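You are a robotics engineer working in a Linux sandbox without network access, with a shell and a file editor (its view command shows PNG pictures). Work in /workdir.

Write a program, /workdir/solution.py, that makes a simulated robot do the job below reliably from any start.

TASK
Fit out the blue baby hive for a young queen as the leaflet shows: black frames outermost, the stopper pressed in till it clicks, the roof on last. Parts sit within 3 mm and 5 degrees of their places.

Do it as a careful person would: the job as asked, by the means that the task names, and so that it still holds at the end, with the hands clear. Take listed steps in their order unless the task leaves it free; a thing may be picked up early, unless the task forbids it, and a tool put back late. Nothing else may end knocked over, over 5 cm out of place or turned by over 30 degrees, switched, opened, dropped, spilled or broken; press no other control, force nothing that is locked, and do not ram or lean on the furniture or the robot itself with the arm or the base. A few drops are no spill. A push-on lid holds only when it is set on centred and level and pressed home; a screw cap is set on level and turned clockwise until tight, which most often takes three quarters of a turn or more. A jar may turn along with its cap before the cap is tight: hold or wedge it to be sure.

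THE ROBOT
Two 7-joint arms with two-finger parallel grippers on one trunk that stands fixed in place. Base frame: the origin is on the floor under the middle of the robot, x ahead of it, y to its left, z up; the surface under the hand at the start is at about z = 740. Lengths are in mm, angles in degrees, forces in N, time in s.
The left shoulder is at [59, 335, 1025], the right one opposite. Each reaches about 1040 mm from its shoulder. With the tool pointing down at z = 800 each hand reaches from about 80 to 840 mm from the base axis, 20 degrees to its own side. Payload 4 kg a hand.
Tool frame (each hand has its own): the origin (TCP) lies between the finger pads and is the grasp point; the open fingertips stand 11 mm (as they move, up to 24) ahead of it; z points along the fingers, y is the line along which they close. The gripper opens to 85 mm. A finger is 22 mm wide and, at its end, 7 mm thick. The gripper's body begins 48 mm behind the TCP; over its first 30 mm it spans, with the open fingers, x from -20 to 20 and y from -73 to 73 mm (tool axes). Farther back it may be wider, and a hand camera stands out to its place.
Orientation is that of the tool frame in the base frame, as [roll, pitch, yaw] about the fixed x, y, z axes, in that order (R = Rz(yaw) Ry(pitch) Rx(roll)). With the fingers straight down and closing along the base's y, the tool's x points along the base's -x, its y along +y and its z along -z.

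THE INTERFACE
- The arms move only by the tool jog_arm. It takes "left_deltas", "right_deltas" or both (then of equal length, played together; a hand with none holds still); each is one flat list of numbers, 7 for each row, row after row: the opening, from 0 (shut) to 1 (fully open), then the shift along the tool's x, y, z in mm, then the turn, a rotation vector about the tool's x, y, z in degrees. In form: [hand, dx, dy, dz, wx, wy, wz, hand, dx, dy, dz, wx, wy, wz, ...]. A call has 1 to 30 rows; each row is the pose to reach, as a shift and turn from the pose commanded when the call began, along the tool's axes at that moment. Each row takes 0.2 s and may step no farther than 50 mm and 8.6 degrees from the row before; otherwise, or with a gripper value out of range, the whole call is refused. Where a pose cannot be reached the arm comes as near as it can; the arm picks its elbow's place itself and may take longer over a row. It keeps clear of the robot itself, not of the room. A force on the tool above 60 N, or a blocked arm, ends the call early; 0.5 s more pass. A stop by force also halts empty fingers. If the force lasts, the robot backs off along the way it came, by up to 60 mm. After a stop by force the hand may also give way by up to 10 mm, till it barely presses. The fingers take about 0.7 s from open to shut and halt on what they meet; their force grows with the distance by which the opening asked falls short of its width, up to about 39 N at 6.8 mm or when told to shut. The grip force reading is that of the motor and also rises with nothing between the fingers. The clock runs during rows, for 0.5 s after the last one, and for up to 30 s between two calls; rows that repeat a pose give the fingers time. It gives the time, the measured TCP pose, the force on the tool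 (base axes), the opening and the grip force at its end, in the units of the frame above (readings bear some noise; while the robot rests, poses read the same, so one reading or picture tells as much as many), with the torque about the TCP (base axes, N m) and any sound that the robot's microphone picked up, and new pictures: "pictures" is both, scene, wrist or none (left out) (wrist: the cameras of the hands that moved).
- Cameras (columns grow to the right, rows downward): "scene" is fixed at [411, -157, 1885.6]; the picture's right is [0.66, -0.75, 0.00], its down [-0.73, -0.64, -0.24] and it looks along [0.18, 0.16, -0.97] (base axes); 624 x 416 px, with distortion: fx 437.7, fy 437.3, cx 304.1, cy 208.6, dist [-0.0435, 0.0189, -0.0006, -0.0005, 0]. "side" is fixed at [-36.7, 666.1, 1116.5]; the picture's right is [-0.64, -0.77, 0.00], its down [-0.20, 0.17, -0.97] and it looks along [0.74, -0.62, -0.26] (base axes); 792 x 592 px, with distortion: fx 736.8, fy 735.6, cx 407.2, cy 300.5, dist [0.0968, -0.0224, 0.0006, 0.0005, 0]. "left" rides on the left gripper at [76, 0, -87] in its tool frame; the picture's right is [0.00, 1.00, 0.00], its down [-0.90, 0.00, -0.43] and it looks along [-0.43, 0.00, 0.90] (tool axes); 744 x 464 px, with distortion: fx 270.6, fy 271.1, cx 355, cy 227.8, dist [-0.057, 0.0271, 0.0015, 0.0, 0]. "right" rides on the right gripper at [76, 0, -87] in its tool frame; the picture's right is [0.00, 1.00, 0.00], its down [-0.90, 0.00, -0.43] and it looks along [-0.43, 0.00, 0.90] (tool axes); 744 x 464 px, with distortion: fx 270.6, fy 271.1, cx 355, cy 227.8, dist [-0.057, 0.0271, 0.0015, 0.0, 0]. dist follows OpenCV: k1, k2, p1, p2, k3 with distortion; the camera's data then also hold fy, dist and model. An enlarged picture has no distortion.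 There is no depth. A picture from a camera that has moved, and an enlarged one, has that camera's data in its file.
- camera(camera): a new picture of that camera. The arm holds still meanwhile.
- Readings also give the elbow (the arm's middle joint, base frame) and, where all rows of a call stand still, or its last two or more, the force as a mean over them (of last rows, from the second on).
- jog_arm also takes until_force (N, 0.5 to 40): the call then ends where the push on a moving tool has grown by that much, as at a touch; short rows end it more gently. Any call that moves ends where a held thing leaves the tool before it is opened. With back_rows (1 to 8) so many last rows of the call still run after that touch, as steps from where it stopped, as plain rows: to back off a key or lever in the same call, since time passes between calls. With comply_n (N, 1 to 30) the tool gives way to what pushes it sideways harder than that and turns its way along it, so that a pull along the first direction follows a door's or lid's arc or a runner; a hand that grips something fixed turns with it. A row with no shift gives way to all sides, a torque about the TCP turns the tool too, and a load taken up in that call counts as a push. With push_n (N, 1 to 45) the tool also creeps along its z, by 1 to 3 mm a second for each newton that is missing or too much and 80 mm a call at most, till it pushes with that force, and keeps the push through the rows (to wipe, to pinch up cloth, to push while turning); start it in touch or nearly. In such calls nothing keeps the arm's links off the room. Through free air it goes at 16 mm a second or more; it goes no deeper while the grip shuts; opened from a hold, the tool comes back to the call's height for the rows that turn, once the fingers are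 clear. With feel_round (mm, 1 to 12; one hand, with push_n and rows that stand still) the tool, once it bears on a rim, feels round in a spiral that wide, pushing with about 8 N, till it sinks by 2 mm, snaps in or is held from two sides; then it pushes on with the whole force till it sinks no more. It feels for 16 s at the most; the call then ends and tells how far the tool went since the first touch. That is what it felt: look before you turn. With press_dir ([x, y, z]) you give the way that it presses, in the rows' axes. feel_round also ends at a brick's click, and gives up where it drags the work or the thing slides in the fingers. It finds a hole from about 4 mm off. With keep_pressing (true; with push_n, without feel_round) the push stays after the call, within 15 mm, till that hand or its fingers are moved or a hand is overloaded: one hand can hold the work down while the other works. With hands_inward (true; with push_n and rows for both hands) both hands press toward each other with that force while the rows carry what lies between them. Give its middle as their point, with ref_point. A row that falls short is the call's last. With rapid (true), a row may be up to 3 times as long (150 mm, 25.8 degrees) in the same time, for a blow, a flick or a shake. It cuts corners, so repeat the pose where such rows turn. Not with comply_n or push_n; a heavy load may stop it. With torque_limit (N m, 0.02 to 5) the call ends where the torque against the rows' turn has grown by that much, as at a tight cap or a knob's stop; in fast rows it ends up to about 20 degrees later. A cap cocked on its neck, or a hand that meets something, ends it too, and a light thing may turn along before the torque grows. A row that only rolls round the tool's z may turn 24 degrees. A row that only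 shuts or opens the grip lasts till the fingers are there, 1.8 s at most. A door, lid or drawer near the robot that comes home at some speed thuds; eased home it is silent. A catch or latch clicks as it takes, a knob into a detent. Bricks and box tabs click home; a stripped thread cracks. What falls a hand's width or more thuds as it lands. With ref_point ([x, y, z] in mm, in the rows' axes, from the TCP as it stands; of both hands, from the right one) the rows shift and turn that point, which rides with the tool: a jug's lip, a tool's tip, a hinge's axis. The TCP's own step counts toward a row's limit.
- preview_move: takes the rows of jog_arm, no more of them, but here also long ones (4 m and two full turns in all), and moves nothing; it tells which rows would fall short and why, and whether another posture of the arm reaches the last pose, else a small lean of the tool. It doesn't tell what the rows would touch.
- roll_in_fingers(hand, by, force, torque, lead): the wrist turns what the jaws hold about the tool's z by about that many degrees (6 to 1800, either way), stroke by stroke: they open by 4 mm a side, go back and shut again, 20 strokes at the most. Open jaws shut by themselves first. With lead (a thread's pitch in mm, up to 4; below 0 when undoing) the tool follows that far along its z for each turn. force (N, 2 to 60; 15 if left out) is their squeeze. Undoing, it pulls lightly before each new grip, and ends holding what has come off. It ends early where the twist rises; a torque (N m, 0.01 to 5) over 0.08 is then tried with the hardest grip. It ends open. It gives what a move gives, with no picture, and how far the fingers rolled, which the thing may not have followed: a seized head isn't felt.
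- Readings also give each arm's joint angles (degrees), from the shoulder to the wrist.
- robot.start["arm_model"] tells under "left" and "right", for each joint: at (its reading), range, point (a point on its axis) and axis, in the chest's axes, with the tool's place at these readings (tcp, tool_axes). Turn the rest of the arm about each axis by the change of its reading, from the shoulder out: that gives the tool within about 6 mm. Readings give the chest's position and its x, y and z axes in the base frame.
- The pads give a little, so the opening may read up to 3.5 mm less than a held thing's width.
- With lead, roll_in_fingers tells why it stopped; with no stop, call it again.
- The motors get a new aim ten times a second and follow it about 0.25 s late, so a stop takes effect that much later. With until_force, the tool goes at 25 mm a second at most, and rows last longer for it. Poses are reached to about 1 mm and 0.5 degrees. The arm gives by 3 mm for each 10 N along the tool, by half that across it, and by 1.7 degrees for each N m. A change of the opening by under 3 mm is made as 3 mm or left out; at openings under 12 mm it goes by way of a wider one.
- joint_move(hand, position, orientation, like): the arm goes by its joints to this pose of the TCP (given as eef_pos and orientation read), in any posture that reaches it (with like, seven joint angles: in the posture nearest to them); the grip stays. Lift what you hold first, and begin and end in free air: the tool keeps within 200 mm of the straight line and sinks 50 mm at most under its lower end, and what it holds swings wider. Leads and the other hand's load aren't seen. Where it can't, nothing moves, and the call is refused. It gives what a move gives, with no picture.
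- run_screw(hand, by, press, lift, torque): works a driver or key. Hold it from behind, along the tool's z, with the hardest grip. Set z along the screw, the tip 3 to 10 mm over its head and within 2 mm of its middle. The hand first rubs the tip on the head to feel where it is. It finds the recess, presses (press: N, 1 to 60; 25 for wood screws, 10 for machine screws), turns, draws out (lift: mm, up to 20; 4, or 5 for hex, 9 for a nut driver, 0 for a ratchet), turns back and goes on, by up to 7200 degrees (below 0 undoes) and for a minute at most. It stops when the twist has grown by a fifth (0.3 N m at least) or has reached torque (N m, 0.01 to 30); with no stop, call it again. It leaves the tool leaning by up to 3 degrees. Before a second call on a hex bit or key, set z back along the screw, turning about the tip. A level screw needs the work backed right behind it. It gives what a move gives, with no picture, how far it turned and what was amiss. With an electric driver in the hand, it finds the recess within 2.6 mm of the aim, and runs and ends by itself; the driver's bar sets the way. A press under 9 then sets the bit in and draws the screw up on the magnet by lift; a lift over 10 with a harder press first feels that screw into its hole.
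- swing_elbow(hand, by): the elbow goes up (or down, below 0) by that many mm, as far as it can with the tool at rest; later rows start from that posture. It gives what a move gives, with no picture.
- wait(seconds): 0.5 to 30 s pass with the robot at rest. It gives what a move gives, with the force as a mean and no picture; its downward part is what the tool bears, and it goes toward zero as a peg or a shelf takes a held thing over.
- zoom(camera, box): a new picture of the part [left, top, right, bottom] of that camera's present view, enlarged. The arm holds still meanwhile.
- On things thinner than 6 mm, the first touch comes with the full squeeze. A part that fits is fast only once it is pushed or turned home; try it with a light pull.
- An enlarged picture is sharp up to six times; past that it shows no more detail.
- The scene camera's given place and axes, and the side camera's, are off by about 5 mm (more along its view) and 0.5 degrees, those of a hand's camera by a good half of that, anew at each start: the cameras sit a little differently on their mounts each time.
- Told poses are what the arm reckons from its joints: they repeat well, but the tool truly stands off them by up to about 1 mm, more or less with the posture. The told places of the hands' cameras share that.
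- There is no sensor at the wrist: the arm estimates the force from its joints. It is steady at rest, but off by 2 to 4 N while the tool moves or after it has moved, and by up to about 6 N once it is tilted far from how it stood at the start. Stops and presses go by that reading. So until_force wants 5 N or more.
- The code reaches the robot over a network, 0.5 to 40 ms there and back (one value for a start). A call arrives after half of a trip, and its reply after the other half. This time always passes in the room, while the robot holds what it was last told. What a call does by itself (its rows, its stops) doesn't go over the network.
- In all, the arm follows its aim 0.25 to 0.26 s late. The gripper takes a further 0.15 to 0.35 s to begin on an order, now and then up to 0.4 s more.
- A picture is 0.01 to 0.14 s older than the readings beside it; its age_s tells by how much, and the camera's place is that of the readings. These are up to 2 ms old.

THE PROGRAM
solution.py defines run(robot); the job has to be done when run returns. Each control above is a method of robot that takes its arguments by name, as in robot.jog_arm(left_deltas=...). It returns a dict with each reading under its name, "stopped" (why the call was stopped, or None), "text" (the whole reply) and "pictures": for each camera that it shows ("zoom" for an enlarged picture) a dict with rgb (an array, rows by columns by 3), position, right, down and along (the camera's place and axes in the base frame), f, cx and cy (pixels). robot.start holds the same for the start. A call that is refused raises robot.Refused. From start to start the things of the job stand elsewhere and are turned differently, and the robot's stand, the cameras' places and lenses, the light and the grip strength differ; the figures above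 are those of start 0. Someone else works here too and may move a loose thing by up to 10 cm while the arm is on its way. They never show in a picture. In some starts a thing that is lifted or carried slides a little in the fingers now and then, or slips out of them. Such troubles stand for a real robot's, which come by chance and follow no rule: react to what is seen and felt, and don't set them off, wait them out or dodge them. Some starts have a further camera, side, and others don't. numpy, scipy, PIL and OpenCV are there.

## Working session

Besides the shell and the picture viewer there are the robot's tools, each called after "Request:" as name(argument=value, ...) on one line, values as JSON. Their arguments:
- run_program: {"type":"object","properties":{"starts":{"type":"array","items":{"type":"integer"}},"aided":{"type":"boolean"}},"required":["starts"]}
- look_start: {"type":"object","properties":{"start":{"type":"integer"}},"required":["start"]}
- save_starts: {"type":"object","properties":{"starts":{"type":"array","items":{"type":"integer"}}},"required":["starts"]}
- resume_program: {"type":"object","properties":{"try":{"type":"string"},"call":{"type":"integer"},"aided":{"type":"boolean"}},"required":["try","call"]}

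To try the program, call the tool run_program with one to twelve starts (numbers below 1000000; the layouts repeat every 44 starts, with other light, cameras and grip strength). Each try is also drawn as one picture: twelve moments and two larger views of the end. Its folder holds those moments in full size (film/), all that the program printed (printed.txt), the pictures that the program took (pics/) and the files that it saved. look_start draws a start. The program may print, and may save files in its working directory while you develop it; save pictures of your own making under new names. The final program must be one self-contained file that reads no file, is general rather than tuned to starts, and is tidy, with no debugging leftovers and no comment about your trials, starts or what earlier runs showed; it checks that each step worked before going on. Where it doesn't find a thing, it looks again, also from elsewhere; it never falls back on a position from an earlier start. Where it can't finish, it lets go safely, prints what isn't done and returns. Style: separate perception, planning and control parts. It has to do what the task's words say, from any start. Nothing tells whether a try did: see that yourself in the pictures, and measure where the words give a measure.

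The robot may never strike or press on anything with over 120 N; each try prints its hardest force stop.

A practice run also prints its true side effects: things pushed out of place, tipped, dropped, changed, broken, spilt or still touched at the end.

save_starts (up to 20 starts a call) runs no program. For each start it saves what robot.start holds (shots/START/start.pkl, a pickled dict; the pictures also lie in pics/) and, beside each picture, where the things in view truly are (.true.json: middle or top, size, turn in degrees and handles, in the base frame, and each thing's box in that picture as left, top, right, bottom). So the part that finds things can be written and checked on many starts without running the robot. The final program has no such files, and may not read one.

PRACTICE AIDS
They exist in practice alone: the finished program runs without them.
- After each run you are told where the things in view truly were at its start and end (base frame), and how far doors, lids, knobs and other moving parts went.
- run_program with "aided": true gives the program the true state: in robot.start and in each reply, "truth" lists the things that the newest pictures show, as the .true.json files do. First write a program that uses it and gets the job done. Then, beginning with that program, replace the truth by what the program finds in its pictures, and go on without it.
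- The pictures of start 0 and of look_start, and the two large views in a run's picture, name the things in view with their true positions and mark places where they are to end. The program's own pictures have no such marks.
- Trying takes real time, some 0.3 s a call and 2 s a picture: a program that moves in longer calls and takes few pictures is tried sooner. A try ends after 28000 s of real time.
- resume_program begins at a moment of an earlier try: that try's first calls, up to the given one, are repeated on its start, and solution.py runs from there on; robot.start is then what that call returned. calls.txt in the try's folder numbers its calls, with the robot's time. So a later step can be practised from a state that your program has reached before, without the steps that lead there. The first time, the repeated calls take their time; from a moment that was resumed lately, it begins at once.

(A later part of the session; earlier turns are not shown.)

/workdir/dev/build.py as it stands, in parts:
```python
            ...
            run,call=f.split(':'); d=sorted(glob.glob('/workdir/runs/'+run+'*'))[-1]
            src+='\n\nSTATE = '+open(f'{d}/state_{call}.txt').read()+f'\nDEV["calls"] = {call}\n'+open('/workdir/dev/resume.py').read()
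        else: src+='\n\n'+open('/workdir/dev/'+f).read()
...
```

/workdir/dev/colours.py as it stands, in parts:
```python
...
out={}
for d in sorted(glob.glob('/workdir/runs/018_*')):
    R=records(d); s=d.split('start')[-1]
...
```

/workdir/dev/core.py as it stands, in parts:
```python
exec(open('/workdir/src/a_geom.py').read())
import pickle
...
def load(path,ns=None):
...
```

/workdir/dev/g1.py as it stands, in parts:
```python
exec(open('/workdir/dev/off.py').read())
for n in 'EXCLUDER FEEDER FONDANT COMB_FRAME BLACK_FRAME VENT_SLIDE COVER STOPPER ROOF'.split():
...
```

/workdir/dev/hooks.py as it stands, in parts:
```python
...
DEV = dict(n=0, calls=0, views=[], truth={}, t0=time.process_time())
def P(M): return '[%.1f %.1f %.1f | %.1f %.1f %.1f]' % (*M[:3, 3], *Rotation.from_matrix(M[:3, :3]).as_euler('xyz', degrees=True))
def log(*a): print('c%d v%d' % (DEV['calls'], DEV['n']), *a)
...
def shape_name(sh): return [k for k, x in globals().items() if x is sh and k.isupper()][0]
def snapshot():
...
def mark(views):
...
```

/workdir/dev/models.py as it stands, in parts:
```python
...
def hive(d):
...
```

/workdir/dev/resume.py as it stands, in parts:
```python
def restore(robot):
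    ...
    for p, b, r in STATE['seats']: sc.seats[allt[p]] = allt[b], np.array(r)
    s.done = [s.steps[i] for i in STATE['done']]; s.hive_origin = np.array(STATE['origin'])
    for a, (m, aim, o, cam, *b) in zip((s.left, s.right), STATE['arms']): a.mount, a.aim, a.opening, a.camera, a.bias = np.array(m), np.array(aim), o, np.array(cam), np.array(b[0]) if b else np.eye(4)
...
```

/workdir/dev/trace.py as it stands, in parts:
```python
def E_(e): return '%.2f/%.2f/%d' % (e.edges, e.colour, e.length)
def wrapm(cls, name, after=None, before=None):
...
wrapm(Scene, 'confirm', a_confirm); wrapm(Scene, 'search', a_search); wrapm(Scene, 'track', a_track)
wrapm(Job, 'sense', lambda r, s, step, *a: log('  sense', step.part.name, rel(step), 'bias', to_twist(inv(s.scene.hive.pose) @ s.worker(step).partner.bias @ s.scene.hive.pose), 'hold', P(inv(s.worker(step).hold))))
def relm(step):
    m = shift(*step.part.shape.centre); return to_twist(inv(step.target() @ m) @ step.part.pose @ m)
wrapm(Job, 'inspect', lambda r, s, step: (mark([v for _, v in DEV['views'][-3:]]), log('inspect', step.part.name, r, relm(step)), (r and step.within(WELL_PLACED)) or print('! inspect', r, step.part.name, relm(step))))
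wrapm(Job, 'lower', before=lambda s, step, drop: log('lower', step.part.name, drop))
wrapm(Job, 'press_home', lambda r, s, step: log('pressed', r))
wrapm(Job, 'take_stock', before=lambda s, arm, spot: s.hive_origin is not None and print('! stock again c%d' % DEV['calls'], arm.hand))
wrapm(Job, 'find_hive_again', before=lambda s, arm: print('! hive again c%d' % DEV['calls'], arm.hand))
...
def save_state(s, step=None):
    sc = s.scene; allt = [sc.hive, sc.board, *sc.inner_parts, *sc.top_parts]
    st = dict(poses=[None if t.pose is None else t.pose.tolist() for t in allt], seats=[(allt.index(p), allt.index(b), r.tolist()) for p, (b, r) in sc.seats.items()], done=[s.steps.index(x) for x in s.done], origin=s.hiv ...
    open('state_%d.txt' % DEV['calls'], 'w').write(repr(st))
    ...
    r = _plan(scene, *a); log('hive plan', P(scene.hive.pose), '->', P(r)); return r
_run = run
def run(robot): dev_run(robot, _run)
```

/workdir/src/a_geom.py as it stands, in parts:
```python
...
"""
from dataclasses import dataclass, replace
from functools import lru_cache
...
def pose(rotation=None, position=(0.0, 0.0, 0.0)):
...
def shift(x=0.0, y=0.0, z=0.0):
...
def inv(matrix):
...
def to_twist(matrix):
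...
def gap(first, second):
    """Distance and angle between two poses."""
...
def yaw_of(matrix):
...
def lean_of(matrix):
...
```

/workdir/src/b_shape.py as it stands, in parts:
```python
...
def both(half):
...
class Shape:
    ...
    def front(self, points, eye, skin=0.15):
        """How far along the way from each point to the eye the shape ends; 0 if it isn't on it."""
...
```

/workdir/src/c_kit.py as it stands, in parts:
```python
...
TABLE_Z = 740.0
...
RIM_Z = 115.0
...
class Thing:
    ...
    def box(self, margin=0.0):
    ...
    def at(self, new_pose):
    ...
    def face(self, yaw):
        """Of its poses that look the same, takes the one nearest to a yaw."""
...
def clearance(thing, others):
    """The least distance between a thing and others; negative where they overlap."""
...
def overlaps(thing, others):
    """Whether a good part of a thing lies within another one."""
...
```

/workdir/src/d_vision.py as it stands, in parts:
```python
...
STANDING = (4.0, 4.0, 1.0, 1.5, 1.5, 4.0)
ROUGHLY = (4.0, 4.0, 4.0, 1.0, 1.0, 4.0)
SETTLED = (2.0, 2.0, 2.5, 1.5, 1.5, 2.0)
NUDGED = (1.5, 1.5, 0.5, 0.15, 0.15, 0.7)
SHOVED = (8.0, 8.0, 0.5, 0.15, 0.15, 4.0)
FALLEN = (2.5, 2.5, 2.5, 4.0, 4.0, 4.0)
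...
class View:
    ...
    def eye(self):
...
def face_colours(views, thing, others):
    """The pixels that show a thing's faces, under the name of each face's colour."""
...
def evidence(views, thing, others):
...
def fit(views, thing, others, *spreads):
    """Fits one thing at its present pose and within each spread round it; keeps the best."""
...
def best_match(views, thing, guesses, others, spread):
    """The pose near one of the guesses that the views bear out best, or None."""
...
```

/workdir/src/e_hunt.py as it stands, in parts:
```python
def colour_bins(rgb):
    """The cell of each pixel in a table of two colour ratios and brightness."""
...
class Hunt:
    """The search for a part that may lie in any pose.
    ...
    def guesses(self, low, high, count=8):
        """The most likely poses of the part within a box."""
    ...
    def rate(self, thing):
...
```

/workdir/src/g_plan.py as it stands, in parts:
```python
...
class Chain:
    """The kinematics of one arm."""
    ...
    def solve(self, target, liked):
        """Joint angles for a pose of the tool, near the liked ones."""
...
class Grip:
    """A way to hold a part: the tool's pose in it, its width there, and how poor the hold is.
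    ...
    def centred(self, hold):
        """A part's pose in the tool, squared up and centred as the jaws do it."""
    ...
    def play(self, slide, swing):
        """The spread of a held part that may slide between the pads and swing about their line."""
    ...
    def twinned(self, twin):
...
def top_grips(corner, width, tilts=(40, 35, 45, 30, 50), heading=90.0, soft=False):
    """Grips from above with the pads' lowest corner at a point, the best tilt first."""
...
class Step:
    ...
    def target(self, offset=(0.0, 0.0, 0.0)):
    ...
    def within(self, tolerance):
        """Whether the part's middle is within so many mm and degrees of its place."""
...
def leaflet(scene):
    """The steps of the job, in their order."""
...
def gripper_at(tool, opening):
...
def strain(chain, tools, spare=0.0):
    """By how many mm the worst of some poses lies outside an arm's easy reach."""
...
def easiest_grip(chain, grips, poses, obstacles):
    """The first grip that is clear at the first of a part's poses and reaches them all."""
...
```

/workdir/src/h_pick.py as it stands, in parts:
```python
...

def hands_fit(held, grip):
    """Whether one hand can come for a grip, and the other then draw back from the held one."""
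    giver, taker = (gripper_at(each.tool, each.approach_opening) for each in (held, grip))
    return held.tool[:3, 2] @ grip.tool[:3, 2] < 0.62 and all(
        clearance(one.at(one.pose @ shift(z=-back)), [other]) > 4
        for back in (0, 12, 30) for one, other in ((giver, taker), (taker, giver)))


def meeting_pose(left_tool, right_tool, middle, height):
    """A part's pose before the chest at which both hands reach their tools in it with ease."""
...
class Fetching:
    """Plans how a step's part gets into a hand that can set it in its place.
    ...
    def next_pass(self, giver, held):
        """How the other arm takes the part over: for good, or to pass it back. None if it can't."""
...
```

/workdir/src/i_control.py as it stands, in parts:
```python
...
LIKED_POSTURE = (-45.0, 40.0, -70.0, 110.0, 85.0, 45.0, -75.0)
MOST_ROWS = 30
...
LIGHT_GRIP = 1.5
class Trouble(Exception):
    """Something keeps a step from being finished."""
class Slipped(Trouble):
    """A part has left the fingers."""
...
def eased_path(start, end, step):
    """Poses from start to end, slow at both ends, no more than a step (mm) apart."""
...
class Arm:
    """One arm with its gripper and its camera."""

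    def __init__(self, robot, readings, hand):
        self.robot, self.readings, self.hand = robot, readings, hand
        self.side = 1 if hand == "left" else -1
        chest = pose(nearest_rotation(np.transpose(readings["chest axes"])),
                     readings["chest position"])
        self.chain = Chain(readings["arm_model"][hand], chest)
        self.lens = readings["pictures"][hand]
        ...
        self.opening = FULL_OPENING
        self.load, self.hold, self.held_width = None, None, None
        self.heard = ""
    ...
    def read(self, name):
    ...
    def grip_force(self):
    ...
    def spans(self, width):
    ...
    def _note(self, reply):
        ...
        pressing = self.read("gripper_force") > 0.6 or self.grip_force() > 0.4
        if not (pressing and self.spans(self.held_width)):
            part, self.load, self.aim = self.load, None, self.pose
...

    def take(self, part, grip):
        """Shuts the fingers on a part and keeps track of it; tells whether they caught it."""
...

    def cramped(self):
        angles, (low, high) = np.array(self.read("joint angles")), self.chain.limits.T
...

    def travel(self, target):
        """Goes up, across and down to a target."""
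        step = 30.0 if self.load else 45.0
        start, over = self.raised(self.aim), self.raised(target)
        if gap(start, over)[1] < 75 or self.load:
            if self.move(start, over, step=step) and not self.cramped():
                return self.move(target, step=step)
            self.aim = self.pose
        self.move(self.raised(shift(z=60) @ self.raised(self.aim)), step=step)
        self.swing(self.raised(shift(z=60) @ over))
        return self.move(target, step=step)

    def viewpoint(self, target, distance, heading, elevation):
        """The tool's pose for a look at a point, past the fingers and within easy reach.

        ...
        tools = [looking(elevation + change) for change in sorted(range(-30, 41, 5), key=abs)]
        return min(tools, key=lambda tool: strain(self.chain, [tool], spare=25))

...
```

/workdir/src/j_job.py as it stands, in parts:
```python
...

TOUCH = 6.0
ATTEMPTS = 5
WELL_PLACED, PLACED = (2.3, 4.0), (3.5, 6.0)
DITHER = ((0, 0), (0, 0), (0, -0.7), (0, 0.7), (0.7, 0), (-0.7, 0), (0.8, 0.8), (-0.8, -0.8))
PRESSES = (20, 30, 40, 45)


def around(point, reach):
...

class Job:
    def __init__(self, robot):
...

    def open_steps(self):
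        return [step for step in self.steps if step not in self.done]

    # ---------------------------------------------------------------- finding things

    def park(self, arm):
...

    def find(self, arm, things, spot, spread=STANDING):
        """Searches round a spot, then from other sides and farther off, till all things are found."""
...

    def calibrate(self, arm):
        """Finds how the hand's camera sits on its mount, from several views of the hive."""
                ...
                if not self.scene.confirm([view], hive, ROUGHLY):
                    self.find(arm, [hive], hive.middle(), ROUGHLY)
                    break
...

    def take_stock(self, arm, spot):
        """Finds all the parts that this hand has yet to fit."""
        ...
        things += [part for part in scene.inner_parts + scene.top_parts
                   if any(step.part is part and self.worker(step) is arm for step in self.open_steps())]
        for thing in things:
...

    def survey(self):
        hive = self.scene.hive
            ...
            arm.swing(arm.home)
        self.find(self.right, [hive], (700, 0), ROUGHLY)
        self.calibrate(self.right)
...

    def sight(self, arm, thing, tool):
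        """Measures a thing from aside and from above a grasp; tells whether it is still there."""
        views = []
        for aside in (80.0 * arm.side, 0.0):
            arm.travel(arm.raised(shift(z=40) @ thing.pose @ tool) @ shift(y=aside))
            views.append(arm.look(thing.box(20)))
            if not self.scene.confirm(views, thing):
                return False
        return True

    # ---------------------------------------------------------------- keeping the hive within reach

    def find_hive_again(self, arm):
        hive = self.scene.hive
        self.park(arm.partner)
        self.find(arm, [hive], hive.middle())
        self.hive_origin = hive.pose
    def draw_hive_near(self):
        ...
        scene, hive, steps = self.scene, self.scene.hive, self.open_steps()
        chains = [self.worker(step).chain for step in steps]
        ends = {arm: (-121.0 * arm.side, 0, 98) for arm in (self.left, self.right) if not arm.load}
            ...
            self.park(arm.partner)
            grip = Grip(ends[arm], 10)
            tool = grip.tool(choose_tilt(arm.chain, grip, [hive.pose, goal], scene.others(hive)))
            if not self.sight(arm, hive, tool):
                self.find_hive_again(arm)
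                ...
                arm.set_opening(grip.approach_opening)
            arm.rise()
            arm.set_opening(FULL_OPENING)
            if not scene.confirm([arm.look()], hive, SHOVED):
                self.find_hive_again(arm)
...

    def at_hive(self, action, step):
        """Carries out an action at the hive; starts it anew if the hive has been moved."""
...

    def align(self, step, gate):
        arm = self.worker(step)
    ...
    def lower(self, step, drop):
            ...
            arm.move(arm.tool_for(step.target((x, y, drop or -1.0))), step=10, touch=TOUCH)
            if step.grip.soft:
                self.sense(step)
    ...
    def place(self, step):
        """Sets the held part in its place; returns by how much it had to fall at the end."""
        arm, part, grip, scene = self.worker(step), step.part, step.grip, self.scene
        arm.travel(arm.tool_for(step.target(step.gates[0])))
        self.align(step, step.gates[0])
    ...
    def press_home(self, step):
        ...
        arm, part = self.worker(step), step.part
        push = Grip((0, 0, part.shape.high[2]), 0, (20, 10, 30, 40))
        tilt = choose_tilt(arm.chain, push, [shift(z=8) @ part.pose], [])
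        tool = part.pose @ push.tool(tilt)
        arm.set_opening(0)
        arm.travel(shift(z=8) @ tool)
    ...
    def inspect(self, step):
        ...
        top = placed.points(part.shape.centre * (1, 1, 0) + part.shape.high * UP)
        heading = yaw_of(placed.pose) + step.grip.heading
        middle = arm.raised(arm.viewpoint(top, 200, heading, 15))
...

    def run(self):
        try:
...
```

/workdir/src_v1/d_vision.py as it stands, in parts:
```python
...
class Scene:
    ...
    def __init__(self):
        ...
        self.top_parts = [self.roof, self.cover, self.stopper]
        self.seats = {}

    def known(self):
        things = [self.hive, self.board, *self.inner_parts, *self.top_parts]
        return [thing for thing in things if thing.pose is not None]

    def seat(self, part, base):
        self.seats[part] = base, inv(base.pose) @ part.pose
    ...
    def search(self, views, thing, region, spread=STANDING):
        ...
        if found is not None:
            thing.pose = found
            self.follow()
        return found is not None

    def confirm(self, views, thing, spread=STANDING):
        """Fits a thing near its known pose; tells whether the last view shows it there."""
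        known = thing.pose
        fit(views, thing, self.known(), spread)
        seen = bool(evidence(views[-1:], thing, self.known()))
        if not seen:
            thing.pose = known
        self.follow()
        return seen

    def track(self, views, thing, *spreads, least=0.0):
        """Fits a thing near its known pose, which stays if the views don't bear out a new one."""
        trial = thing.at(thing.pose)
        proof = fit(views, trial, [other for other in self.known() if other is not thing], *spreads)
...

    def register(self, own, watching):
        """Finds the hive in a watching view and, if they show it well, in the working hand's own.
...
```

```bash
cd /workdir && python3 - <<'E'
def sub(path, old, new, count=1):
    s=open(path).read(); assert s.count(old)>=1, (path, old); open(path,'w').write(s.replace(old,new,count))
def cut(path, a, b, new):
    s=open(path).read(); i=s.index(a); j=s.index(b,i) if b else len(s); open(path,'w').write(s[:i]+new+s[j:])
p='src/f_scene.py'
sub(p,'''        self.seats = {}

''','''        self.seats = {}
        self.last_seen = {}
        self.palettes = defaultdict(lambda: defaultdict(list))

''')
sub('src/a_geom.py','from dataclasses','from collections import defaultdict\nfrom dataclasses')
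sub(p,'''    def seat(self, part, base):''','''    def lose(self, thing):
        """Forgets a thing's pose, but not where to look for it."""
        if thing.pose is not None:
            self.last_seen[thing] = thing.middle()
        self.seats.pop(thing, None)
        thing.pose = None

    def skyline(self, held):
        """The height above which a hand meets nothing; a lost part may lie on top of all others."""
        tops = [thing.box()[:, 2].max() for thing in self.known() if thing not in held]
        lost = any(thing.pose is None for thing in self.last_seen if thing is not self.board)
        return max(tops + [TABLE_Z + RIM_Z]) + (100 if lost else 25)

    def learn(self, views, thing):
        """Notes the colours that a thing has in this light."""
        for colour, rgb in face_colours(views, thing, self.known()):
            self.palettes[thing.shape][colour].append(colour_bins(rgb))

    def seat(self, part, base):''')
sub(p,'''            thing.pose = found
            self.follow()
        return found is not None
''','''            thing.pose = found
            self.follow()
            self.learn(views, thing)
        return found is not None

    def hunt(self, views, part, low, high, hints=()):
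        """Poses in which a part may lie within a box, with their evidence, the best first."""
        others = self.others(part)
        hunt = Hunt(views, part, others, self.palettes[part.shape])
        rated = []
        for guess in [*hints, *hunt.guesses(low, high)]:
            trial = part.at(guess)
            proof = fit(views, trial, others, FALLEN)
            if not overlaps(trial, others):
                rated.append((hunt.rate(trial) + 2 * proof.edges + 0.03 * trial.pose[2, 2], proof, trial))
        return [(trial, proof) for _, proof, trial in sorted(rated, key=lambda each: -each[0])]
''')
sub(p,'''        if not seen:
            thing.pose = known
''','''        if seen:
            self.learn(views[-1:], thing)
        else:
            thing.pose = known
''')
sub(p,'''    def register(self''','''    def settle(self, views, part, place, heights):
        """Fits a part in its place or, if it clearly stands higher, there; tells if it was seen."""
        others, seated = self.others(part), part.at(place)
        proof = fit(views, seated, others, SEATED)
        found = best_match(views, part, [shift(z=height) @ place for height in heights], others, SETTLED)
        rival = 0.0 if found is None else evidence(views, part.at(found), others).edges
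        if proof.confirms and proof.edges > rival - 0.07:
            found = seated.pose
        if found is not None:
            part.pose = found
        return found is not None

    def register(self''')
sub('src/d_vision.py','''NUDGED =''','''SEATED = (1.0, 1.0, 0.3, 0.7, 0.7, 1.5)
NUDGED =''')

p='src/i_control.py'
sub(p,'''    def __init__(self, robot, readings, hand):
        self.robot, self.readings, self.hand = robot, readings, hand
''','''    def __init__(self, robot, readings, hand, skyline):
        self.robot, self.readings, self.hand, self.skyline = robot, readings, hand, skyline
''')
sub(p,'self.load, self.hold, self.held_width = None, None, None','self.load, self.hold, self.grip = None, None, None')
sub(p,'self.spans(self.held_width)','self.spans(self.grip.width)')
cut(p,'    def take(self, part, grip):','    def cramped','''    def take(self, part, pick):
        """Shuts the fingers on a part and keeps track of it; tells whether they caught it."""
        grip = pick.grip
        for opening in grip.closings:
            self.set_opening(opening)
            if self.spans(grip.width) and self.grip_force() > LIGHT_GRIP:
                part.pose = part.pose @ pick.twin
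                self.load, self.grip = part, grip
                self.hold = grip.centred(inv(self.pose) @ part.pose)
                return True
            self.set_opening(grip.release_opening)
        return False

    def let_go(self, opening):
        self.load = None
        self.set_opening(opening)

    def raised(self, tool, spare=0.0):
        """The pose over this one at which gripper and load pass over everything."""
        carried = [gripper_at(tool, self.width)]
        if self.load:
            carried.append(self.load.at(tool @ self.hold))
        return raised(self.chain, tool, carried, self.skyline() + spare)

    def rise(self):
        """Goes gently up and out of everything."""
        self.move(self.raised(shift(z=40) @ self.aim), step=12)

    def swing(self, target):
        """Goes through free air into a posture with room to work; straight if the joints can't."""
        angles = Rotation.from_matrix(target[:3, :3]).as_euler("xyz", degrees=True)
        for posture in (self.chain.solve(target, LIKED_POSTURE), np.array(self.read("joint angles"))):
            try:
                reply = self.robot.joint_move(hand=self.hand, position=target[:3, 3].tolist(),
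                                              orientation=angles.tolist(), like=posture.tolist())
            except self.robot.Refused:
                continue
            self._note(reply)
            self.aim = target if gap(self.pose, target)[0] < 2 else self.pose
            return
        self.move(target)

''')
cut(p,'    def travel(self, target):','    def viewpoint','''    def travel(self, target):
        """Goes up, across and down to a target; tells if it arrived."""
        step = 30.0 if self.load else 45.0
        start, over = self.raised(self.aim), self.raised(target)
        if gap(start, over)[1] < 75:
            if self.move(start, over, step=step) and not self.cramped():
                return self.move(target, step=step)
            self.aim = self.pose
        spare = 60 + (self.load.shape.radius if self.load else 0)
        self.move(self.raised(self.aim, spare), step=step)
        self.swing(self.raised(target, spare))
        return self.move(target, step=step)

''')
sub(p,'''        return min(tools, key=lambda tool: strain(self.chain, [tool], spare=25))''','''        return self.raised(min(tools, key=lambda tool: strain(self.chain, [tool], spare=25)))''')

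p='src/j_job.py'
cut(p,'TOUCH = 6.0','DITHER','''TOUCH = 6.0
ATTEMPTS = 5
TOLERANCE = (3.0, 5.0)
''')
cut(p,'class Job:','    def open_steps','''def cube(middle, half):
    return middle + np.array(list(product(both(half), repeat=3)))


class Job:
    def __init__(self, robot):
        readings = dict(robot.start)
        self.robot = robot
        self.left, self.right = (Arm(robot, readings, hand, self.skyline) for hand in ("left", "right"))
        self.left.partner, self.right.partner = self.right, self.left
        self.worker = self.left
        self.scene = Scene()
        self.steps = leaflet(self.scene)
        self.done = []
        self.hive_origin = None
        self.taken_from = None

    def skyline(self):
        return self.scene.skyline([self.left.load, self.right.load])

    def usual_arm(self, part):
        return self.right if part in self.scene.top_parts else self.left

''')
cut(p,'    def find(self, arm','    def calibrate','''    def views_round(self, arm, spot, half):
        """Views of a cube round a spot from the left, from above, from the right and from the front."""
        views = []
        for turned_by, elevation in ((-55, 35), (0, 0), (55, 35), (0, 40)):
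            distance = (self.skyline() + 130 - spot[2]) / np.cos(np.radians(elevation))
            arm.travel(arm.viewpoint(spot, max(distance, 200), arm.bearing(spot) + turned_by, elevation))
            views.append(arm.look(cube(spot, half)))
        return views

    def find(self, arm, things, spot, spread=STANDING, places=SEARCH_PLACES):
        """Searches for upright things round a spot, then from elsewhere; returns those not found."""
        missing = list(things)
        for x, y, turned_by in places:
            if missing:
                middle = np.add(spot[:2], (x, y))
                views = self.overview(arm, middle, arm.side * turned_by)
                missing = [thing for thing in missing
                           if not self.scene.search(views, thing, around(middle, 220), spread)]
        return missing

    def find_hive(self, arm, spot, spread=STANDING):
        if self.find(arm, [self.scene.hive], spot, spread):
            raise Trouble("the hive was not found")

    def locate(self, part):
        """Finds a lost part however it lies: round where it was last seen, then farther off."""
        scene = self.scene
        for x, y, _ in SEARCH_PLACES if scene.palettes[part.shape] else ():
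            spot = np.r_[scene.last_seen[part][:2] + (x, y), TABLE_Z + 50]
            arm = self.usual_arm(part)
            arm = arm.partner if (spot[1] - scene.hive.middle()[1]) * arm.side < -90 else arm
            self.park(arm.partner)
            arm.set_opening(FULL_OPENING)
            views = self.views_round(arm, spot, 150)
            for base in (scene.hive, scene.board):
                if base.pose is not None:
                    scene.track(views, base, NUDGED, SHOVED)
            likely = scene.hunt(views, part, spot - (200, 200, 50), spot + (200, 200, 150))
            if not likely or likely[0][1].edges < 0.3:
                continue
            middle, half = likely[0][0].middle(), part.shape.radius
            views = self.views_round(arm, middle, half)
            likely = scene.hunt(views, part, middle - half, middle + half,
                                [trial.pose for trial, _ in likely[:3]])
            if likely and likely[0][1].confirms:
                part.pose = likely[0][0].pose
                return
        raise Trouble(f"the {part.name} was not found")

''')
sub(p,'PRESSES = (20, 30, 40, 45)\n','PRESSES = (20, 30, 40, 45)\nSEARCH_PLACES = ((0, 0, 0), (0, 0, 35), (0, 130, 0), (0, -130, 0), (110, 0, 0), (-110, 0, 0))\n')
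sub(p,'self.find(arm, [hive], hive.middle(), ROUGHLY)','self.find_hive(arm, hive.middle(), ROUGHLY)')
sub(p,'self.find(self.right, [hive], (700, 0), ROUGHLY)','self.find_hive(self.right, (700, 0), ROUGHLY)')
sub(p,'self.find(arm, [hive], hive.middle())','self.find_hive(arm, hive.middle())')
cut(p,'    def take_stock','    def survey','''    def take_stock(self, arm, spot, places=SEARCH_PLACES):
        """Finds all the parts that this hand has yet to fit."""
        scene = self.scene
        loose = [step.part for step in self.open_steps() if self.usual_arm(step.part) is arm]
        parts = [part for part in scene.inner_parts + scene.top_parts if part in loose]
        things = [scene.board] * (arm is self.left) + parts
        for thing in things:
            scene.lose(thing)
        for thing in self.find(arm, things, spot, places=places):
            if thing in parts:
                self.locate(thing)
        for part in parts:
            if part.symmetry < 360:
                part.face(yaw_of(scene.hive.pose))
        fondants = [fondant for fondant in scene.fondants if fondant in parts]
        nearest_first = sorted((fondant.pose for fondant in fondants), key=lambda found: found[0, 3])
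        for fondant, found in zip(fondants, nearest_first):
            fondant.pose = found

''')
cut(p,'    def sight(self','    # ------','''    def sight(self, arm, thing, tool):
        """Measures a thing from round a grasp; tells whether it is still there."""
        arm.set_opening(FULL_OPENING)
        if lean_of(thing.pose) > 8 or (thing.pose @ tool)[2, 0] < 0:
            return self.scene.track(self.views_round(arm, thing.middle(), thing.shape.radius), thing, FALLEN)
        views = []
        for aside in (80.0 * arm.side, 0.0):
            arm.travel(arm.raised(shift(z=40) @ thing.pose @ tool) @ shift(y=aside))
            views.append(arm.look(thing.box(20)))
            if not self.scene.confirm(views, thing):
                return False
        return True

''')
sub(p,'chains = [self.worker(step).chain for step in steps]','chains = [self.usual_arm(step.part).chain for step in steps]')
sub(p,'''            grip = Grip(ends[arm], 10)
            tool = grip.tool(choose_tilt(arm.chain, grip, [hive.pose, goal], scene.others(hive)))
''','''            grip = easiest_grip(arm.chain, top_grips(ends[arm], 10), [hive.pose, goal], scene.others(hive))
            tool = grip.tool
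''')
cut(p,'    def at_hive','    def align','''    def at_hive(self, step, action=None):
        """Posts the idle hand and does an action at the hive; starts anew if the hive has been moved."""
        arm = self.worker
        for _ in range(ATTEMPTS):
            try:
                self.post(arm)
                return action and action(step)
            except HiveMoved:
                arm.rise()
                self.find_hive_again(arm.partner)
                self.draw_hive_near()
        raise Trouble("the hive could not be kept in sight")

    # ---------------------------------------------------------------- picking up

    def pick(self, fetching):
        """Takes up a part with the hand and by the grip that suit the way it lies."""
        part, scene = fetching.part, self.scene
        for _ in range(ATTEMPTS + 2):
            pick = fetching.pick(scene.others(part), self.skyline())
            if pick is None:
                break
            arm = self.left if pick.chain is self.left.chain else self.right
            if arm is not self.worker:
                self.park(self.worker)
            self.worker = arm
            if not self.sight(arm, part, pick.twin @ pick.grip.tool):
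                self.look_again(part)
                continue
            tool = part.pose @ pick.twin @ pick.grip.tool
            fetching.failed.append(tool)
            arm.set_opening(pick.grip.approach_opening)
            over = arm.raised(pick.entry @ tool)
            if gap(arm.aim, over)[1] > 1 or gap(arm.aim, over)[0] > 45:
                arm.travel(over)
            way_in = [tool] if np.allclose(pick.entry, np.eye(4)) else [pick.entry @ tool, tool]
            if arm.move(*way_in, touch=TOUCH):
                if arm.take(part, pick):
                    scene.seats.pop(part, None)
                    self.taken_from = part.pose
                    arm.move(pick.exit @ tool, shift(z=25) @ pick.exit @ tool, step=10)
                    return
                arm.set_opening(pick.grip.approach_opening)
            arm.move(pick.entry @ arm.aim, step=10)
            arm.rise()
        raise Trouble(f"the {part.name} could not be picked up")

    def look_again(self, part):
        """Searches for a part that is not where it was, and for those that stood with it."""
        arm, scene = self.usual_arm(part), self.scene
        loose = [step.part.middle() for step in self.open_steps() if self.usual_arm(step.part) is arm]
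        if part in scene.last_seen and np.linalg.norm(part.middle() - np.median(loose, axis=0)) > 160 \\
                or lean_of(part.pose) > 8 or part in scene.seats:
            scene.lose(part)
            self.locate(part)
        else:
            self.take_stock(arm, np.mean(loose, axis=0), SEARCH_PLACES[:2])

    def measure_load(self, arm, views):
        """Fits the part that an arm holds; tells whether the views show it in the fingers."""
        part, grip = arm.load, arm.grip
        part.pose = arm.pose @ grip.centred(arm.hold)
        if not self.scene.track(views, part, grip.play(2, 2), grip.play(6, 8), grip.play(10, 16)):
            return False
        if part.symmetry < 1:
            part.face(yaw_of(arm.pose @ arm.hold))
        arm.hold = inv(arm.pose) @ part.pose
        return True

    def meet(self, pick):
        """Holds the part out to the idle hand, which measures it from two places before its grip."""
        giver, taker, part = self.worker, self.worker.partner, self.worker.load
        tools = {giver: inv(giver.hold), taker: pick.twin @ pick.grip.tool}
        meeting = meeting_pose(tools[self.left], tools[self.right], part.shape.centre,
                               self.skyline() + max(part.shape.radius, 60) + 90)
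        self.park(taker)
        taker.set_opening(FULL_OPENING)
        giver.travel(shift(y=150 * giver.side) @ meeting @ tools[giver])
        taker.travel(shift(y=120 * taker.side, z=50) @ meeting @ tools[taker] @ shift(z=-130))
        giver.move(meeting @ tools[giver], step=30)
        views = [taker.look(part.box(25))]
        taker.move(meeting @ tools[taker] @ shift(z=-90), touch=TOUCH)
        views.append(taker.look(part.box(25)))
        if self.measure_load(giver, views):
            return True
        middle, half = giver.pose[:3, 3], 2 * part.shape.radius
        for trial, proof in self.scene.hunt(views, part, middle - half, middle + half)[:1]:
            if proof.confirms:
                giver.hold = inv(giver.pose) @ trial.pose
        return False

    def hand_over(self, fetching):
        """Passes the part to the other hand, which takes it by a better grip."""
        giver, taker, part = self.worker, self.worker.partner, fetching.part
        giver.move(giver.raised(giver.aim), step=15)
        self.measure_load(giver, [giver.look(part.box(25))])
        for _ in range(ATTEMPTS):
            pick = fetching.next_pass(giver.chain, replace(giver.grip, tool=inv(giver.hold)))
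            if pick is None:
                break
            grip = pick.grip.twinned(pick.twin)
            if self.meet(pick) and hands_fit(replace(giver.grip, tool=inv(giver.hold)), grip, 2):
                taker.set_opening(grip.approach_opening)
                tool = part.pose @ grip.tool
                if taker.move(tool @ shift(z=-40), tool, touch=TOUCH) and taker.take(part, pick):
                    giver.let_go(giver.grip.approach_opening)
                    self.worker = taker
            for arm in (giver, taker) if self.worker is taker else (taker, giver):
                if not arm.load:
                    arm.move(arm.aim @ shift(z=-90), step=15)
                arm.move(shift(y=150 * arm.side) @ arm.aim, step=30)
            if self.worker is taker:
                return self.park(giver)
        raise Trouble(f"the {part.name} could not be passed to the other hand")

    def fetch(self, step):
        """Gets the step's part into a hand, held by one of the grips that can set it in place."""
        arm = self.usual_arm(step.part)
        fetching = Fetching(step, (arm.chain, arm.partner.chain))
        self.pick(fetching)
        for _ in range(ATTEMPTS):
            if self.worker.grip in step.grips:
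                return
            self.hand_over(fetching)
        raise Trouble(f"the {step.part.name} could not be turned upright")

    # ---------------------------------------------------------------- putting in place

    def sense(self, step):
        """Measures the held part and what takes it, with the cameras of both hands."""
        arm, part, scene = self.worker, step.part, self.scene
        points = np.r_[part.box(10), scene.hive.box()]
        views = self.look_together(arm, [arm.look(points)], points)
        if step.base is not scene.hive:
            scene.track(views, step.base, NUDGED, least=0.7)
        if not self.measure_load(arm, views):
            raise Trouble(f"the {part.name} is not where it was in the fingers")

''')
s=open(p).read().replace('self.worker(step)','self.worker').replace('if step.grip.soft:','if arm.grip.soft:'); open(p,'w').write(s)
sub(p,'''        """Sets the held part in its place; returns by how much it had to fall at the end."""
        arm, part, grip, scene = self.worker, step.part, step.grip, self.scene
''','''        """Sets the held part in its place and lets it go as low as the fingers can reach."""
        arm, part, grip, scene = self.worker, step.part, self.worker.grip, self.scene
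''')
sub(p,'''        arm.rise()
        return drop
''','''        arm.rise()
''')
sub(p,'''        push = Grip((0, 0, part.shape.high[2]), 0, (20, 10, 30, 40))
        tilt = choose_tilt(arm.chain, push, [shift(z=8) @ part.pose], [])
        tool = part.pose @ push.tool(tilt)
''','''        pushes = top_grips((0, 0, part.shape.high[2]), 0, (20, 10, 30, 40))
        tool = part.pose @ easiest_grip(arm.chain, pushes, [shift(z=8) @ part.pose], []).tool
''')
cut(p,'        heading = yaw_of(placed.pose) + step.grip.heading','    def run(self)','''        middle = arm.viewpoint(top, 200, yaw_of(placed.pose @ step.grips[0].tool), 15)
        arm.set_opening(FULL_OPENING)
        views = []
        for aside in both(40 * arm.side):
            arm.travel(middle @ shift(y=aside))
            views.append(arm.look(np.r_[placed.box(20), scene.hive.box()]))
        part.pose = placed.pose
        views = self.look_together(arm, views, scene.hive.box(25))
        if step.base is not scene.hive:
            scene.track(views, step.base, NUDGED, least=0.6)
        if not scene.settle(views, part, step.target(), np.arange(0, step.gates[-1][2], 6)):
            scene.lose(part)
            return False
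        if part.symmetry < 360:
            part.face(yaw_of(step.target()))
        scene.seat(part, step.base)
        return True

    def sits(self, step):
        """Checks that a part is in its place; presses the stopper till it clicks."""
        if not (self.at_hive(step, self.inspect) and step.within(np.add(TOLERANCE, 1))):
            return False
        if step.part is self.scene.stopper:
            if not (self.press_home(step) and self.at_hive(step, self.inspect)):
                return False
        return step.grips[0].soft or step.within(TOLERANCE)

    def fit_part(self, step):
        part = step.part
        self.worker = self.usual_arm(part)
        self.at_hive(step)
        for _ in range(ATTEMPTS):
            try:
                if part.pose is None:
                    self.locate(part)
                if not step.within(TOLERANCE):
                    self.fetch(step)
                    self.at_hive(step, self.place)
                if self.sits(step):
                    self.done.append(step)
                    return
            except Slipped as slip:
                print(slip)
                self.scene.lose(part)
                self.worker.rise()
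            except Trouble as trouble:
                if not self.worker.load:
                    raise
                print(trouble)
                self.put_down(self.worker)
                self.scene.lose(part)
        raise Trouble(f"the {part.name} does not sit in its place")

    def put_down(self, arm):
        """Sets what a hand holds down where it was taken from."""
        arm.rise()
        spot = self.taken_from
        if gap(arm.load.pose, spot)[1] > 60:
            spot = pose(arm.load.pose[:3, :3], spot[:3, 3])
        arm.travel(arm.raised(arm.tool_for(spot)))
        arm.move(arm.tool_for(spot), touch=TOUCH)
        arm.let_go(arm.width + 8)
        arm.rise()

    def withdraw(self):
        """Puts down whatever a hand still holds and takes both hands away."""
        for arm in (self.left, self.right):
            try:
                if arm.load:
                    self.put_down(arm)
                self.park(arm)
            except (Trouble, self.robot.Refused) as trouble:
                print(f"The {arm.hand} hand could not be put away: {trouble}")

''')
sub('src/h_pick.py','def hands_fit(held, grip):','def hands_fit(held, grip, room=4.0):')
sub('src/h_pick.py','''< 0.62 and all(
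        clearance(one.at(one.pose @ shift(z=-back)), [other]) > 4''','''< 0.82 - room / 20 and all(
        clearance(one.at(one.pose @ shift(z=-back)), [other]) > room''')

# ---- dev hooks
p='dev/trace.py'
s=open(p).read().replace('s.worker(step)','s.worker').replace('WELL_PLACED','(2.3, 4)')
s=s.replace("def relm(step):\n","def relm(step):\n    if step.part.pose is None: return None\n")
s=s.replace("before=lambda s, arm, spot: s.hive_origin","before=lambda s, arm, *a: s.hive_origin")
s=s.replace("origin=s.hive_origin.tolist(),","origin=s.hive_origin.tolist(), seen=[(allt.index(t), p.tolist()) for t, p in sc.last_seen.items()], pal={shape_name(k): {str(c): np.concatenate(b)[::2].tolist() for c, b in v.items()} for k, v in sc.palettes.items()},")
s=s.replace("_run = run\n",'''def a_hunt(r, s, views, part, *a):
    for t, e in r[:4]: log('  hunt', part.name, P(t.pose), t.middle(), E_(e))
    if r:
        old = part.pose; part.pose = r[0][0].pose; mark(views); part.pose = old
def b_hunt(s, views, part, low, high, hints=()):
    with open('hunts.pkl', 'ab') as f: pickle.dump(dict(views=[v.n for v in views], name=part.name, shape=shape_name(part.shape), low=low, high=high, hints=list(hints), others=[(t.name, shape_name(t.shape), t.pose.copy()) for t in s.others(part)], pal={str(c): np.concatenate(b) for c, b in s.palettes[part.shape].items()}, truth=[t for t in DEV.get('last_truth') or []]), f)
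wrapm(Scene, 'hunt', a_hunt, b_hunt)
def a_locate(r, s, part):
    names = {'black frame': 'foundation frame', 'stopper': 'feed hole stopper', 'roof': 'hive roof'}
    T = [t for c, t in DEV['truth'].get(names.get(part.name, part.name), []) if c >= DEV['calls'] - 8]
    t = min(T, key=lambda t: np.linalg.norm(t['centre'] - part.middle())) if T else None
    print('! located c%d v%d' % (DEV['calls'], DEV['n']), part.name, part.middle().round(), 'lean %.0f' % lean_of(part.pose), t and ('err %.1f tilt %s' % (np.linalg.norm(t['centre'] - part.middle()), t['tilt'])))
wrapm(Job, 'locate', a_locate, lambda s, part: s.hive_origin is not None and save_state(s))
def G_(s, p): return p and '%s %s w%.1f ax%d cost %.1f' % ('L' if p.chain is DEV['job'].left.chain else 'R', 'own' if p.grip in s.step.grips else 'any', p.grip.width, abs(p.grip.tool[:3, 1]).argmax(), p.grip.cost)
def a_pick(r, s, obstacles, height):
    log('plan', s.part.name, G_(s, r), r and P(s.part.pose @ r.twin @ r.grip.tool), r and (r.entry[:3, 3], r.exit[:3, 3]), 'cpu %.1f' % (time.process_time() - DEV['t1']))
    if not r or r.grip not in s.step.grips or r.chain is not s.chains[0]:
        print('! plan', G_(s, r))
        with open('plans.pkl', 'ab') as f: pickle.dump(dict(call=DEV['calls'], n=DEV['n'], step=DEV['job'].steps.index(s.step), things=snapshot(), part=s.part.pose, target=s.step.base.pose, height=height, failed=s.failed), f)
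wrapm(Fetching, 'pick', a_pick, lambda *a: DEV.update(t1=time.process_time()))
wrapm(Job, 'meet', lambda r, s, pick: log('meet', r, 'hold moved', to_twist(inv(s.worker.grip.tool) @ inv(s.worker.hold))), lambda s, pick: print('! meet c%d v%d' % (DEV['calls'], DEV['n']), 'w%.1f ax%d' % (pick.grip.width, abs(pick.grip.tool[:3, 1]).argmax())))
_run = run
''')
open(p,'w').write(s)
p='dev/resume.py'
sub(p,"    s.done =","    for i, p in STATE['seen']: sc.last_seen[allt[i]] = np.array(p)\n    for k, v in STATE['pal'].items():\n        for c, b in v.items(): sc.palettes[globals()[k]][c].append(np.array(b))\n    s.done =")
sub('dev/hooks.py',"[-900:]","[-DEV.get('tail', 900):]")
E
cat > dev/goon.py <<'E'
_fit_part = Job.fit_part
def fit_part(s, step):
    try:
        _fit_part(s, step)
        if step in DEV.get('dropped', ()): print('! RECOVERED', step.part.name)
    except Trouble as t:
        print('! SKIPPING', step.part.name)
        s.withdraw(); s.robot.camera(camera='scene')
        s.done.append(step)
        if step.part.pose is None: step.part.pose = shift(z=-1000)
        for o in s.open_steps():
            if o.base is step.part: s.done.append(o)
            if o.part.pose is None: s.done.append(o); o.part.pose = shift(z=-1000)
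Job.fit_part = lambda s, step: step in s.done or fit_part(s, step)
E
cat > dev/drop.py <<'E'
# practice only: lets chosen parts go in mid-carry, to exercise the recovery
DEV['dropped'] = []; DEV['tail'] = 1500
_place = Job.place
def place(s, step):
    rng = DEV.setdefault('rng', np.random.default_rng(int(abs(s.robot.start['left_eef_pos'][0] * 977 + s.robot.start['right_eef_pos'][1] * 131)) + DROP_SEED))
    if step not in DEV['dropped'] and step not in DEV.setdefault('spared', []):
        if rng.random() < DROP_P.get(step.part.name, DROP_P['*']):
            DEV['dropped'].append(step); arm = s.worker
            start, over = arm.raised(arm.aim), arm.raised(arm.tool_for(step.target(step.gates[0])))
            path = eased_path(arm.aim, start, 30) + eased_path(start, over, 30)
            k = int(rng.integers(5, len(path) - 1)); path = path[:k + 3][-MOST_ROWS:] if len(path[:k + 3]) > MOST_ROWS and False else path[:k + 3]
            if len(path) > MOST_ROWS: arm._play(path[:-20]); k -= len(path) - 20; path = path[-20:]
            back = inv(arm.aim); wide = min(FULL_OPENING, arm.grip.width + 8)
            rows = [float(v) for i, t in enumerate(path) for v in ((wide if i >= k else arm.opening) / FULL_OPENING, *to_twist(back @ t))]
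            reply = s.robot.jog_arm(**{arm.hand + '_deltas': rows}); arm.opening = wide; arm.aim = path[-1]
            arm.readings.update(reply); step.part.pose = arm.pose @ arm.hold; arm.load = None
            raise Slipped('DROP %s at %s' % (step.part.name, step.part.middle().round()))
        DEV['spared'].append(step)
    return _place(s, step)
Job.place = place
E
echo "DROP_SEED = 0; DROP_P = {'*': 0.45}" > dev/dp.py
cat > dev/g2.py <<'E'
exec(open('/workdir/dev/off.py').read())
# nominal pick plans from the saved states of batch 018
for d in sorted(glob.glob('/workdir/runs/018_*')):
    fs=sorted(glob.glob(d+'/state_*.txt'),key=lambda f:int(f.split('_')[-1][:-4])); out=[]
    for f in fs:
        ST=eval(open(f).read()); sc=Scene(); allt=[sc.hive, sc.board, *sc.inner_parts, *sc.top_parts]
        for t,p in zip(allt,ST['poses']): t.pose=None if p is None else np.array(p)
        steps=leaflet(sc); step=[s for i,s in enumerate(steps) if i not in ST['done']][0]
        if step.part.pose is None: continue
        ch=[Chain(ST['start']['arm_model'][h],shift(0,0,1025)) for h in ('left','right')]
        if step.part in sc.top_parts: ch=ch[::-1]
        t0=time.time(); F=Fetching(step,ch); p=F.pick(sc.others(step.part),sc.skyline([]))
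        out.append('%s%s%s%s(%.1f)'%(step.part.name[:3],'-' if not p else step.grips.index(p.grip) if p.grip in step.grips else 'ANY','' if p and p.chain is ch[0] else 'OTHER','' if p and np.allclose(p.entry,np.eye(4)) and np.allclose(p.exit,np.eye(4)) else 'WAY',time.time()-t0))
    print(d[-8:],' '.join(out))
E
python3 dev/g2.py
```

```text
8_start0 que0(0.2) fee3(0.2) fon0(0.2) fon0(0.1) bla0(0.2) com0(0.1) com0(0.1) com0(0.1) bla0(0.1) ent0(0.3) ven3(0.1) inn0(0.2) sto0(0.2) roo1(0.1)
_start10 que0(0.1) fee3(0.1) fon0(0.1) fon0(0.1) bla0(0.1) com0(0.1) com0(0.1) com0(0.1) bla0(0.1) ent0(0.1) ven3(0.1) inn0(0.1) sto0(0.1) roo1(0.1)Traceback (most recent call last):
  File "/workdir/dev/g2.py", line 12, in <module>
    t0=time.time(); F=Fetching(step,ch); p=F.pick(sc.others(step.part),sc.skyline([]))
                                           ~~~~~~^^^^^^^^^^^^^^^^^^^^^^^^^^^^^^^^^^^^^
  File "<string>", line 1553, in pick
  File "<string>", line 1512, in _options
  File "<string>", line 1467, in placing_cost
  File "<string>", line 1305, in target
ValueError: matmul: Input operand 0 does not have enough dimensions (has 0, gufunc core with signature (n?,k),(k,m?)->(n?,m?) requires 1)
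```

```bash
cd /workdir && sed -i 's/if step.part.pose is None: continue/if step.part.pose is None or step.base.pose is None: continue/' dev/g2.py && python3 dev/g2.py; python3 dev/build.py trace.py goon.py dp.py drop.py && python3 -m pyflakes solution.py 2>&1 | head
```

```text
8_start0 que0(0.3) fee3(0.2) fon0(0.2) fon0(0.1) bla0(0.1) com0(0.1) com0(0.1) com0(0.1) bla0(0.1) ent0(0.2) ven3(0.1) inn0(0.2) sto0(0.2) roo1(0.1)
_start10 que0(0.1) fee3(0.1) fon0(0.1) fon0(0.1) bla0(0.1) com0(0.1) com0(0.1) com0(0.1) bla0(0.1) ent0(0.1) ven3(0.1) inn0(0.1) sto0(0.1) roo1(0.1)
_start11 que0(0.1)
_start13 que0(0.1) fee0(0.1) fon2(0.1) fon0(0.1) bla0(0.1) com0(0.1) com0(0.1) com0(0.1) bla0(0.1) ent0(0.1) ven3(0.1) inn0(0.1) sto0(0.1) roo0(0.1)
_start15 que0(0.1) fee0(0.1) fon0(0.1) fon0(0.1) bla0(0.1) com0(0.1) com0(0.1) com0(0.1) bla0(0.1) ent0(0.1) ven3(0.1) inn0(0.1) sto0(0.1) roo0(0.1)
_start16 que0(0.1) fee1(0.1) fon0(0.1) fon0(0.1) bla0(0.1) com0(0.1) com0(0.1) com0(0.1) bla0(0.1) ent0(0.1) ven3(0.1) inn0(0.1) sto0(0.1) roo1(0.1)
8_start2 que0(0.1) fee3(0.1) fon0(0.1) fon0(0.1) bla0(0.1) com0(0.1) com0(0.1) com0(0.1) bla0(0.1) ent0(0.1) ven3(0.1) inn0(0.1) sto0(0.1) roo0(0.1)
8_start5 que0(0.1) fee3(0.1) fon0(0.1) fon0(0.1) bla0(0.1) com0(0.1) com0(0.1) com0(0.1) bla0(0.1) ent0(0.1)
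8_start6 que0(0.1) fee3(0.1) fon0(0.1) fon0(0.1) bla0(0.1) com0(0.1) com0(0.1) com0(0.1) bla0(0.1) ent0(0.1) ven3(0.1) inn0(0.1) sto0(0.1) roo3(0.1)
8_start7 que0(0.1) fee0(0.1) fon0(0.1) fon0(0.1) blaANYOTHER(1.1)
8_start8 que0(0.1) fee0(0.1) fon0(0.1) fon0(0.1) bla0(0.1) com0(0.1) com0(0.1) com0(0.1) bla0(0.1) ent0(0.1) ven3(0.1) inn0(0.1)
8_start9 que0(0.1) fee3(0.1) fon0(0.1) fon0(0.1) bla0(0.1) com0(0.1) com0(0.1) com0(0.1) bla0(0.1) ent0(0.1) ven3(0.1) inn0(0.1) sto0(0.1) roo1(0.1)
2457 lines
python3.13: No module named pyflakes
```

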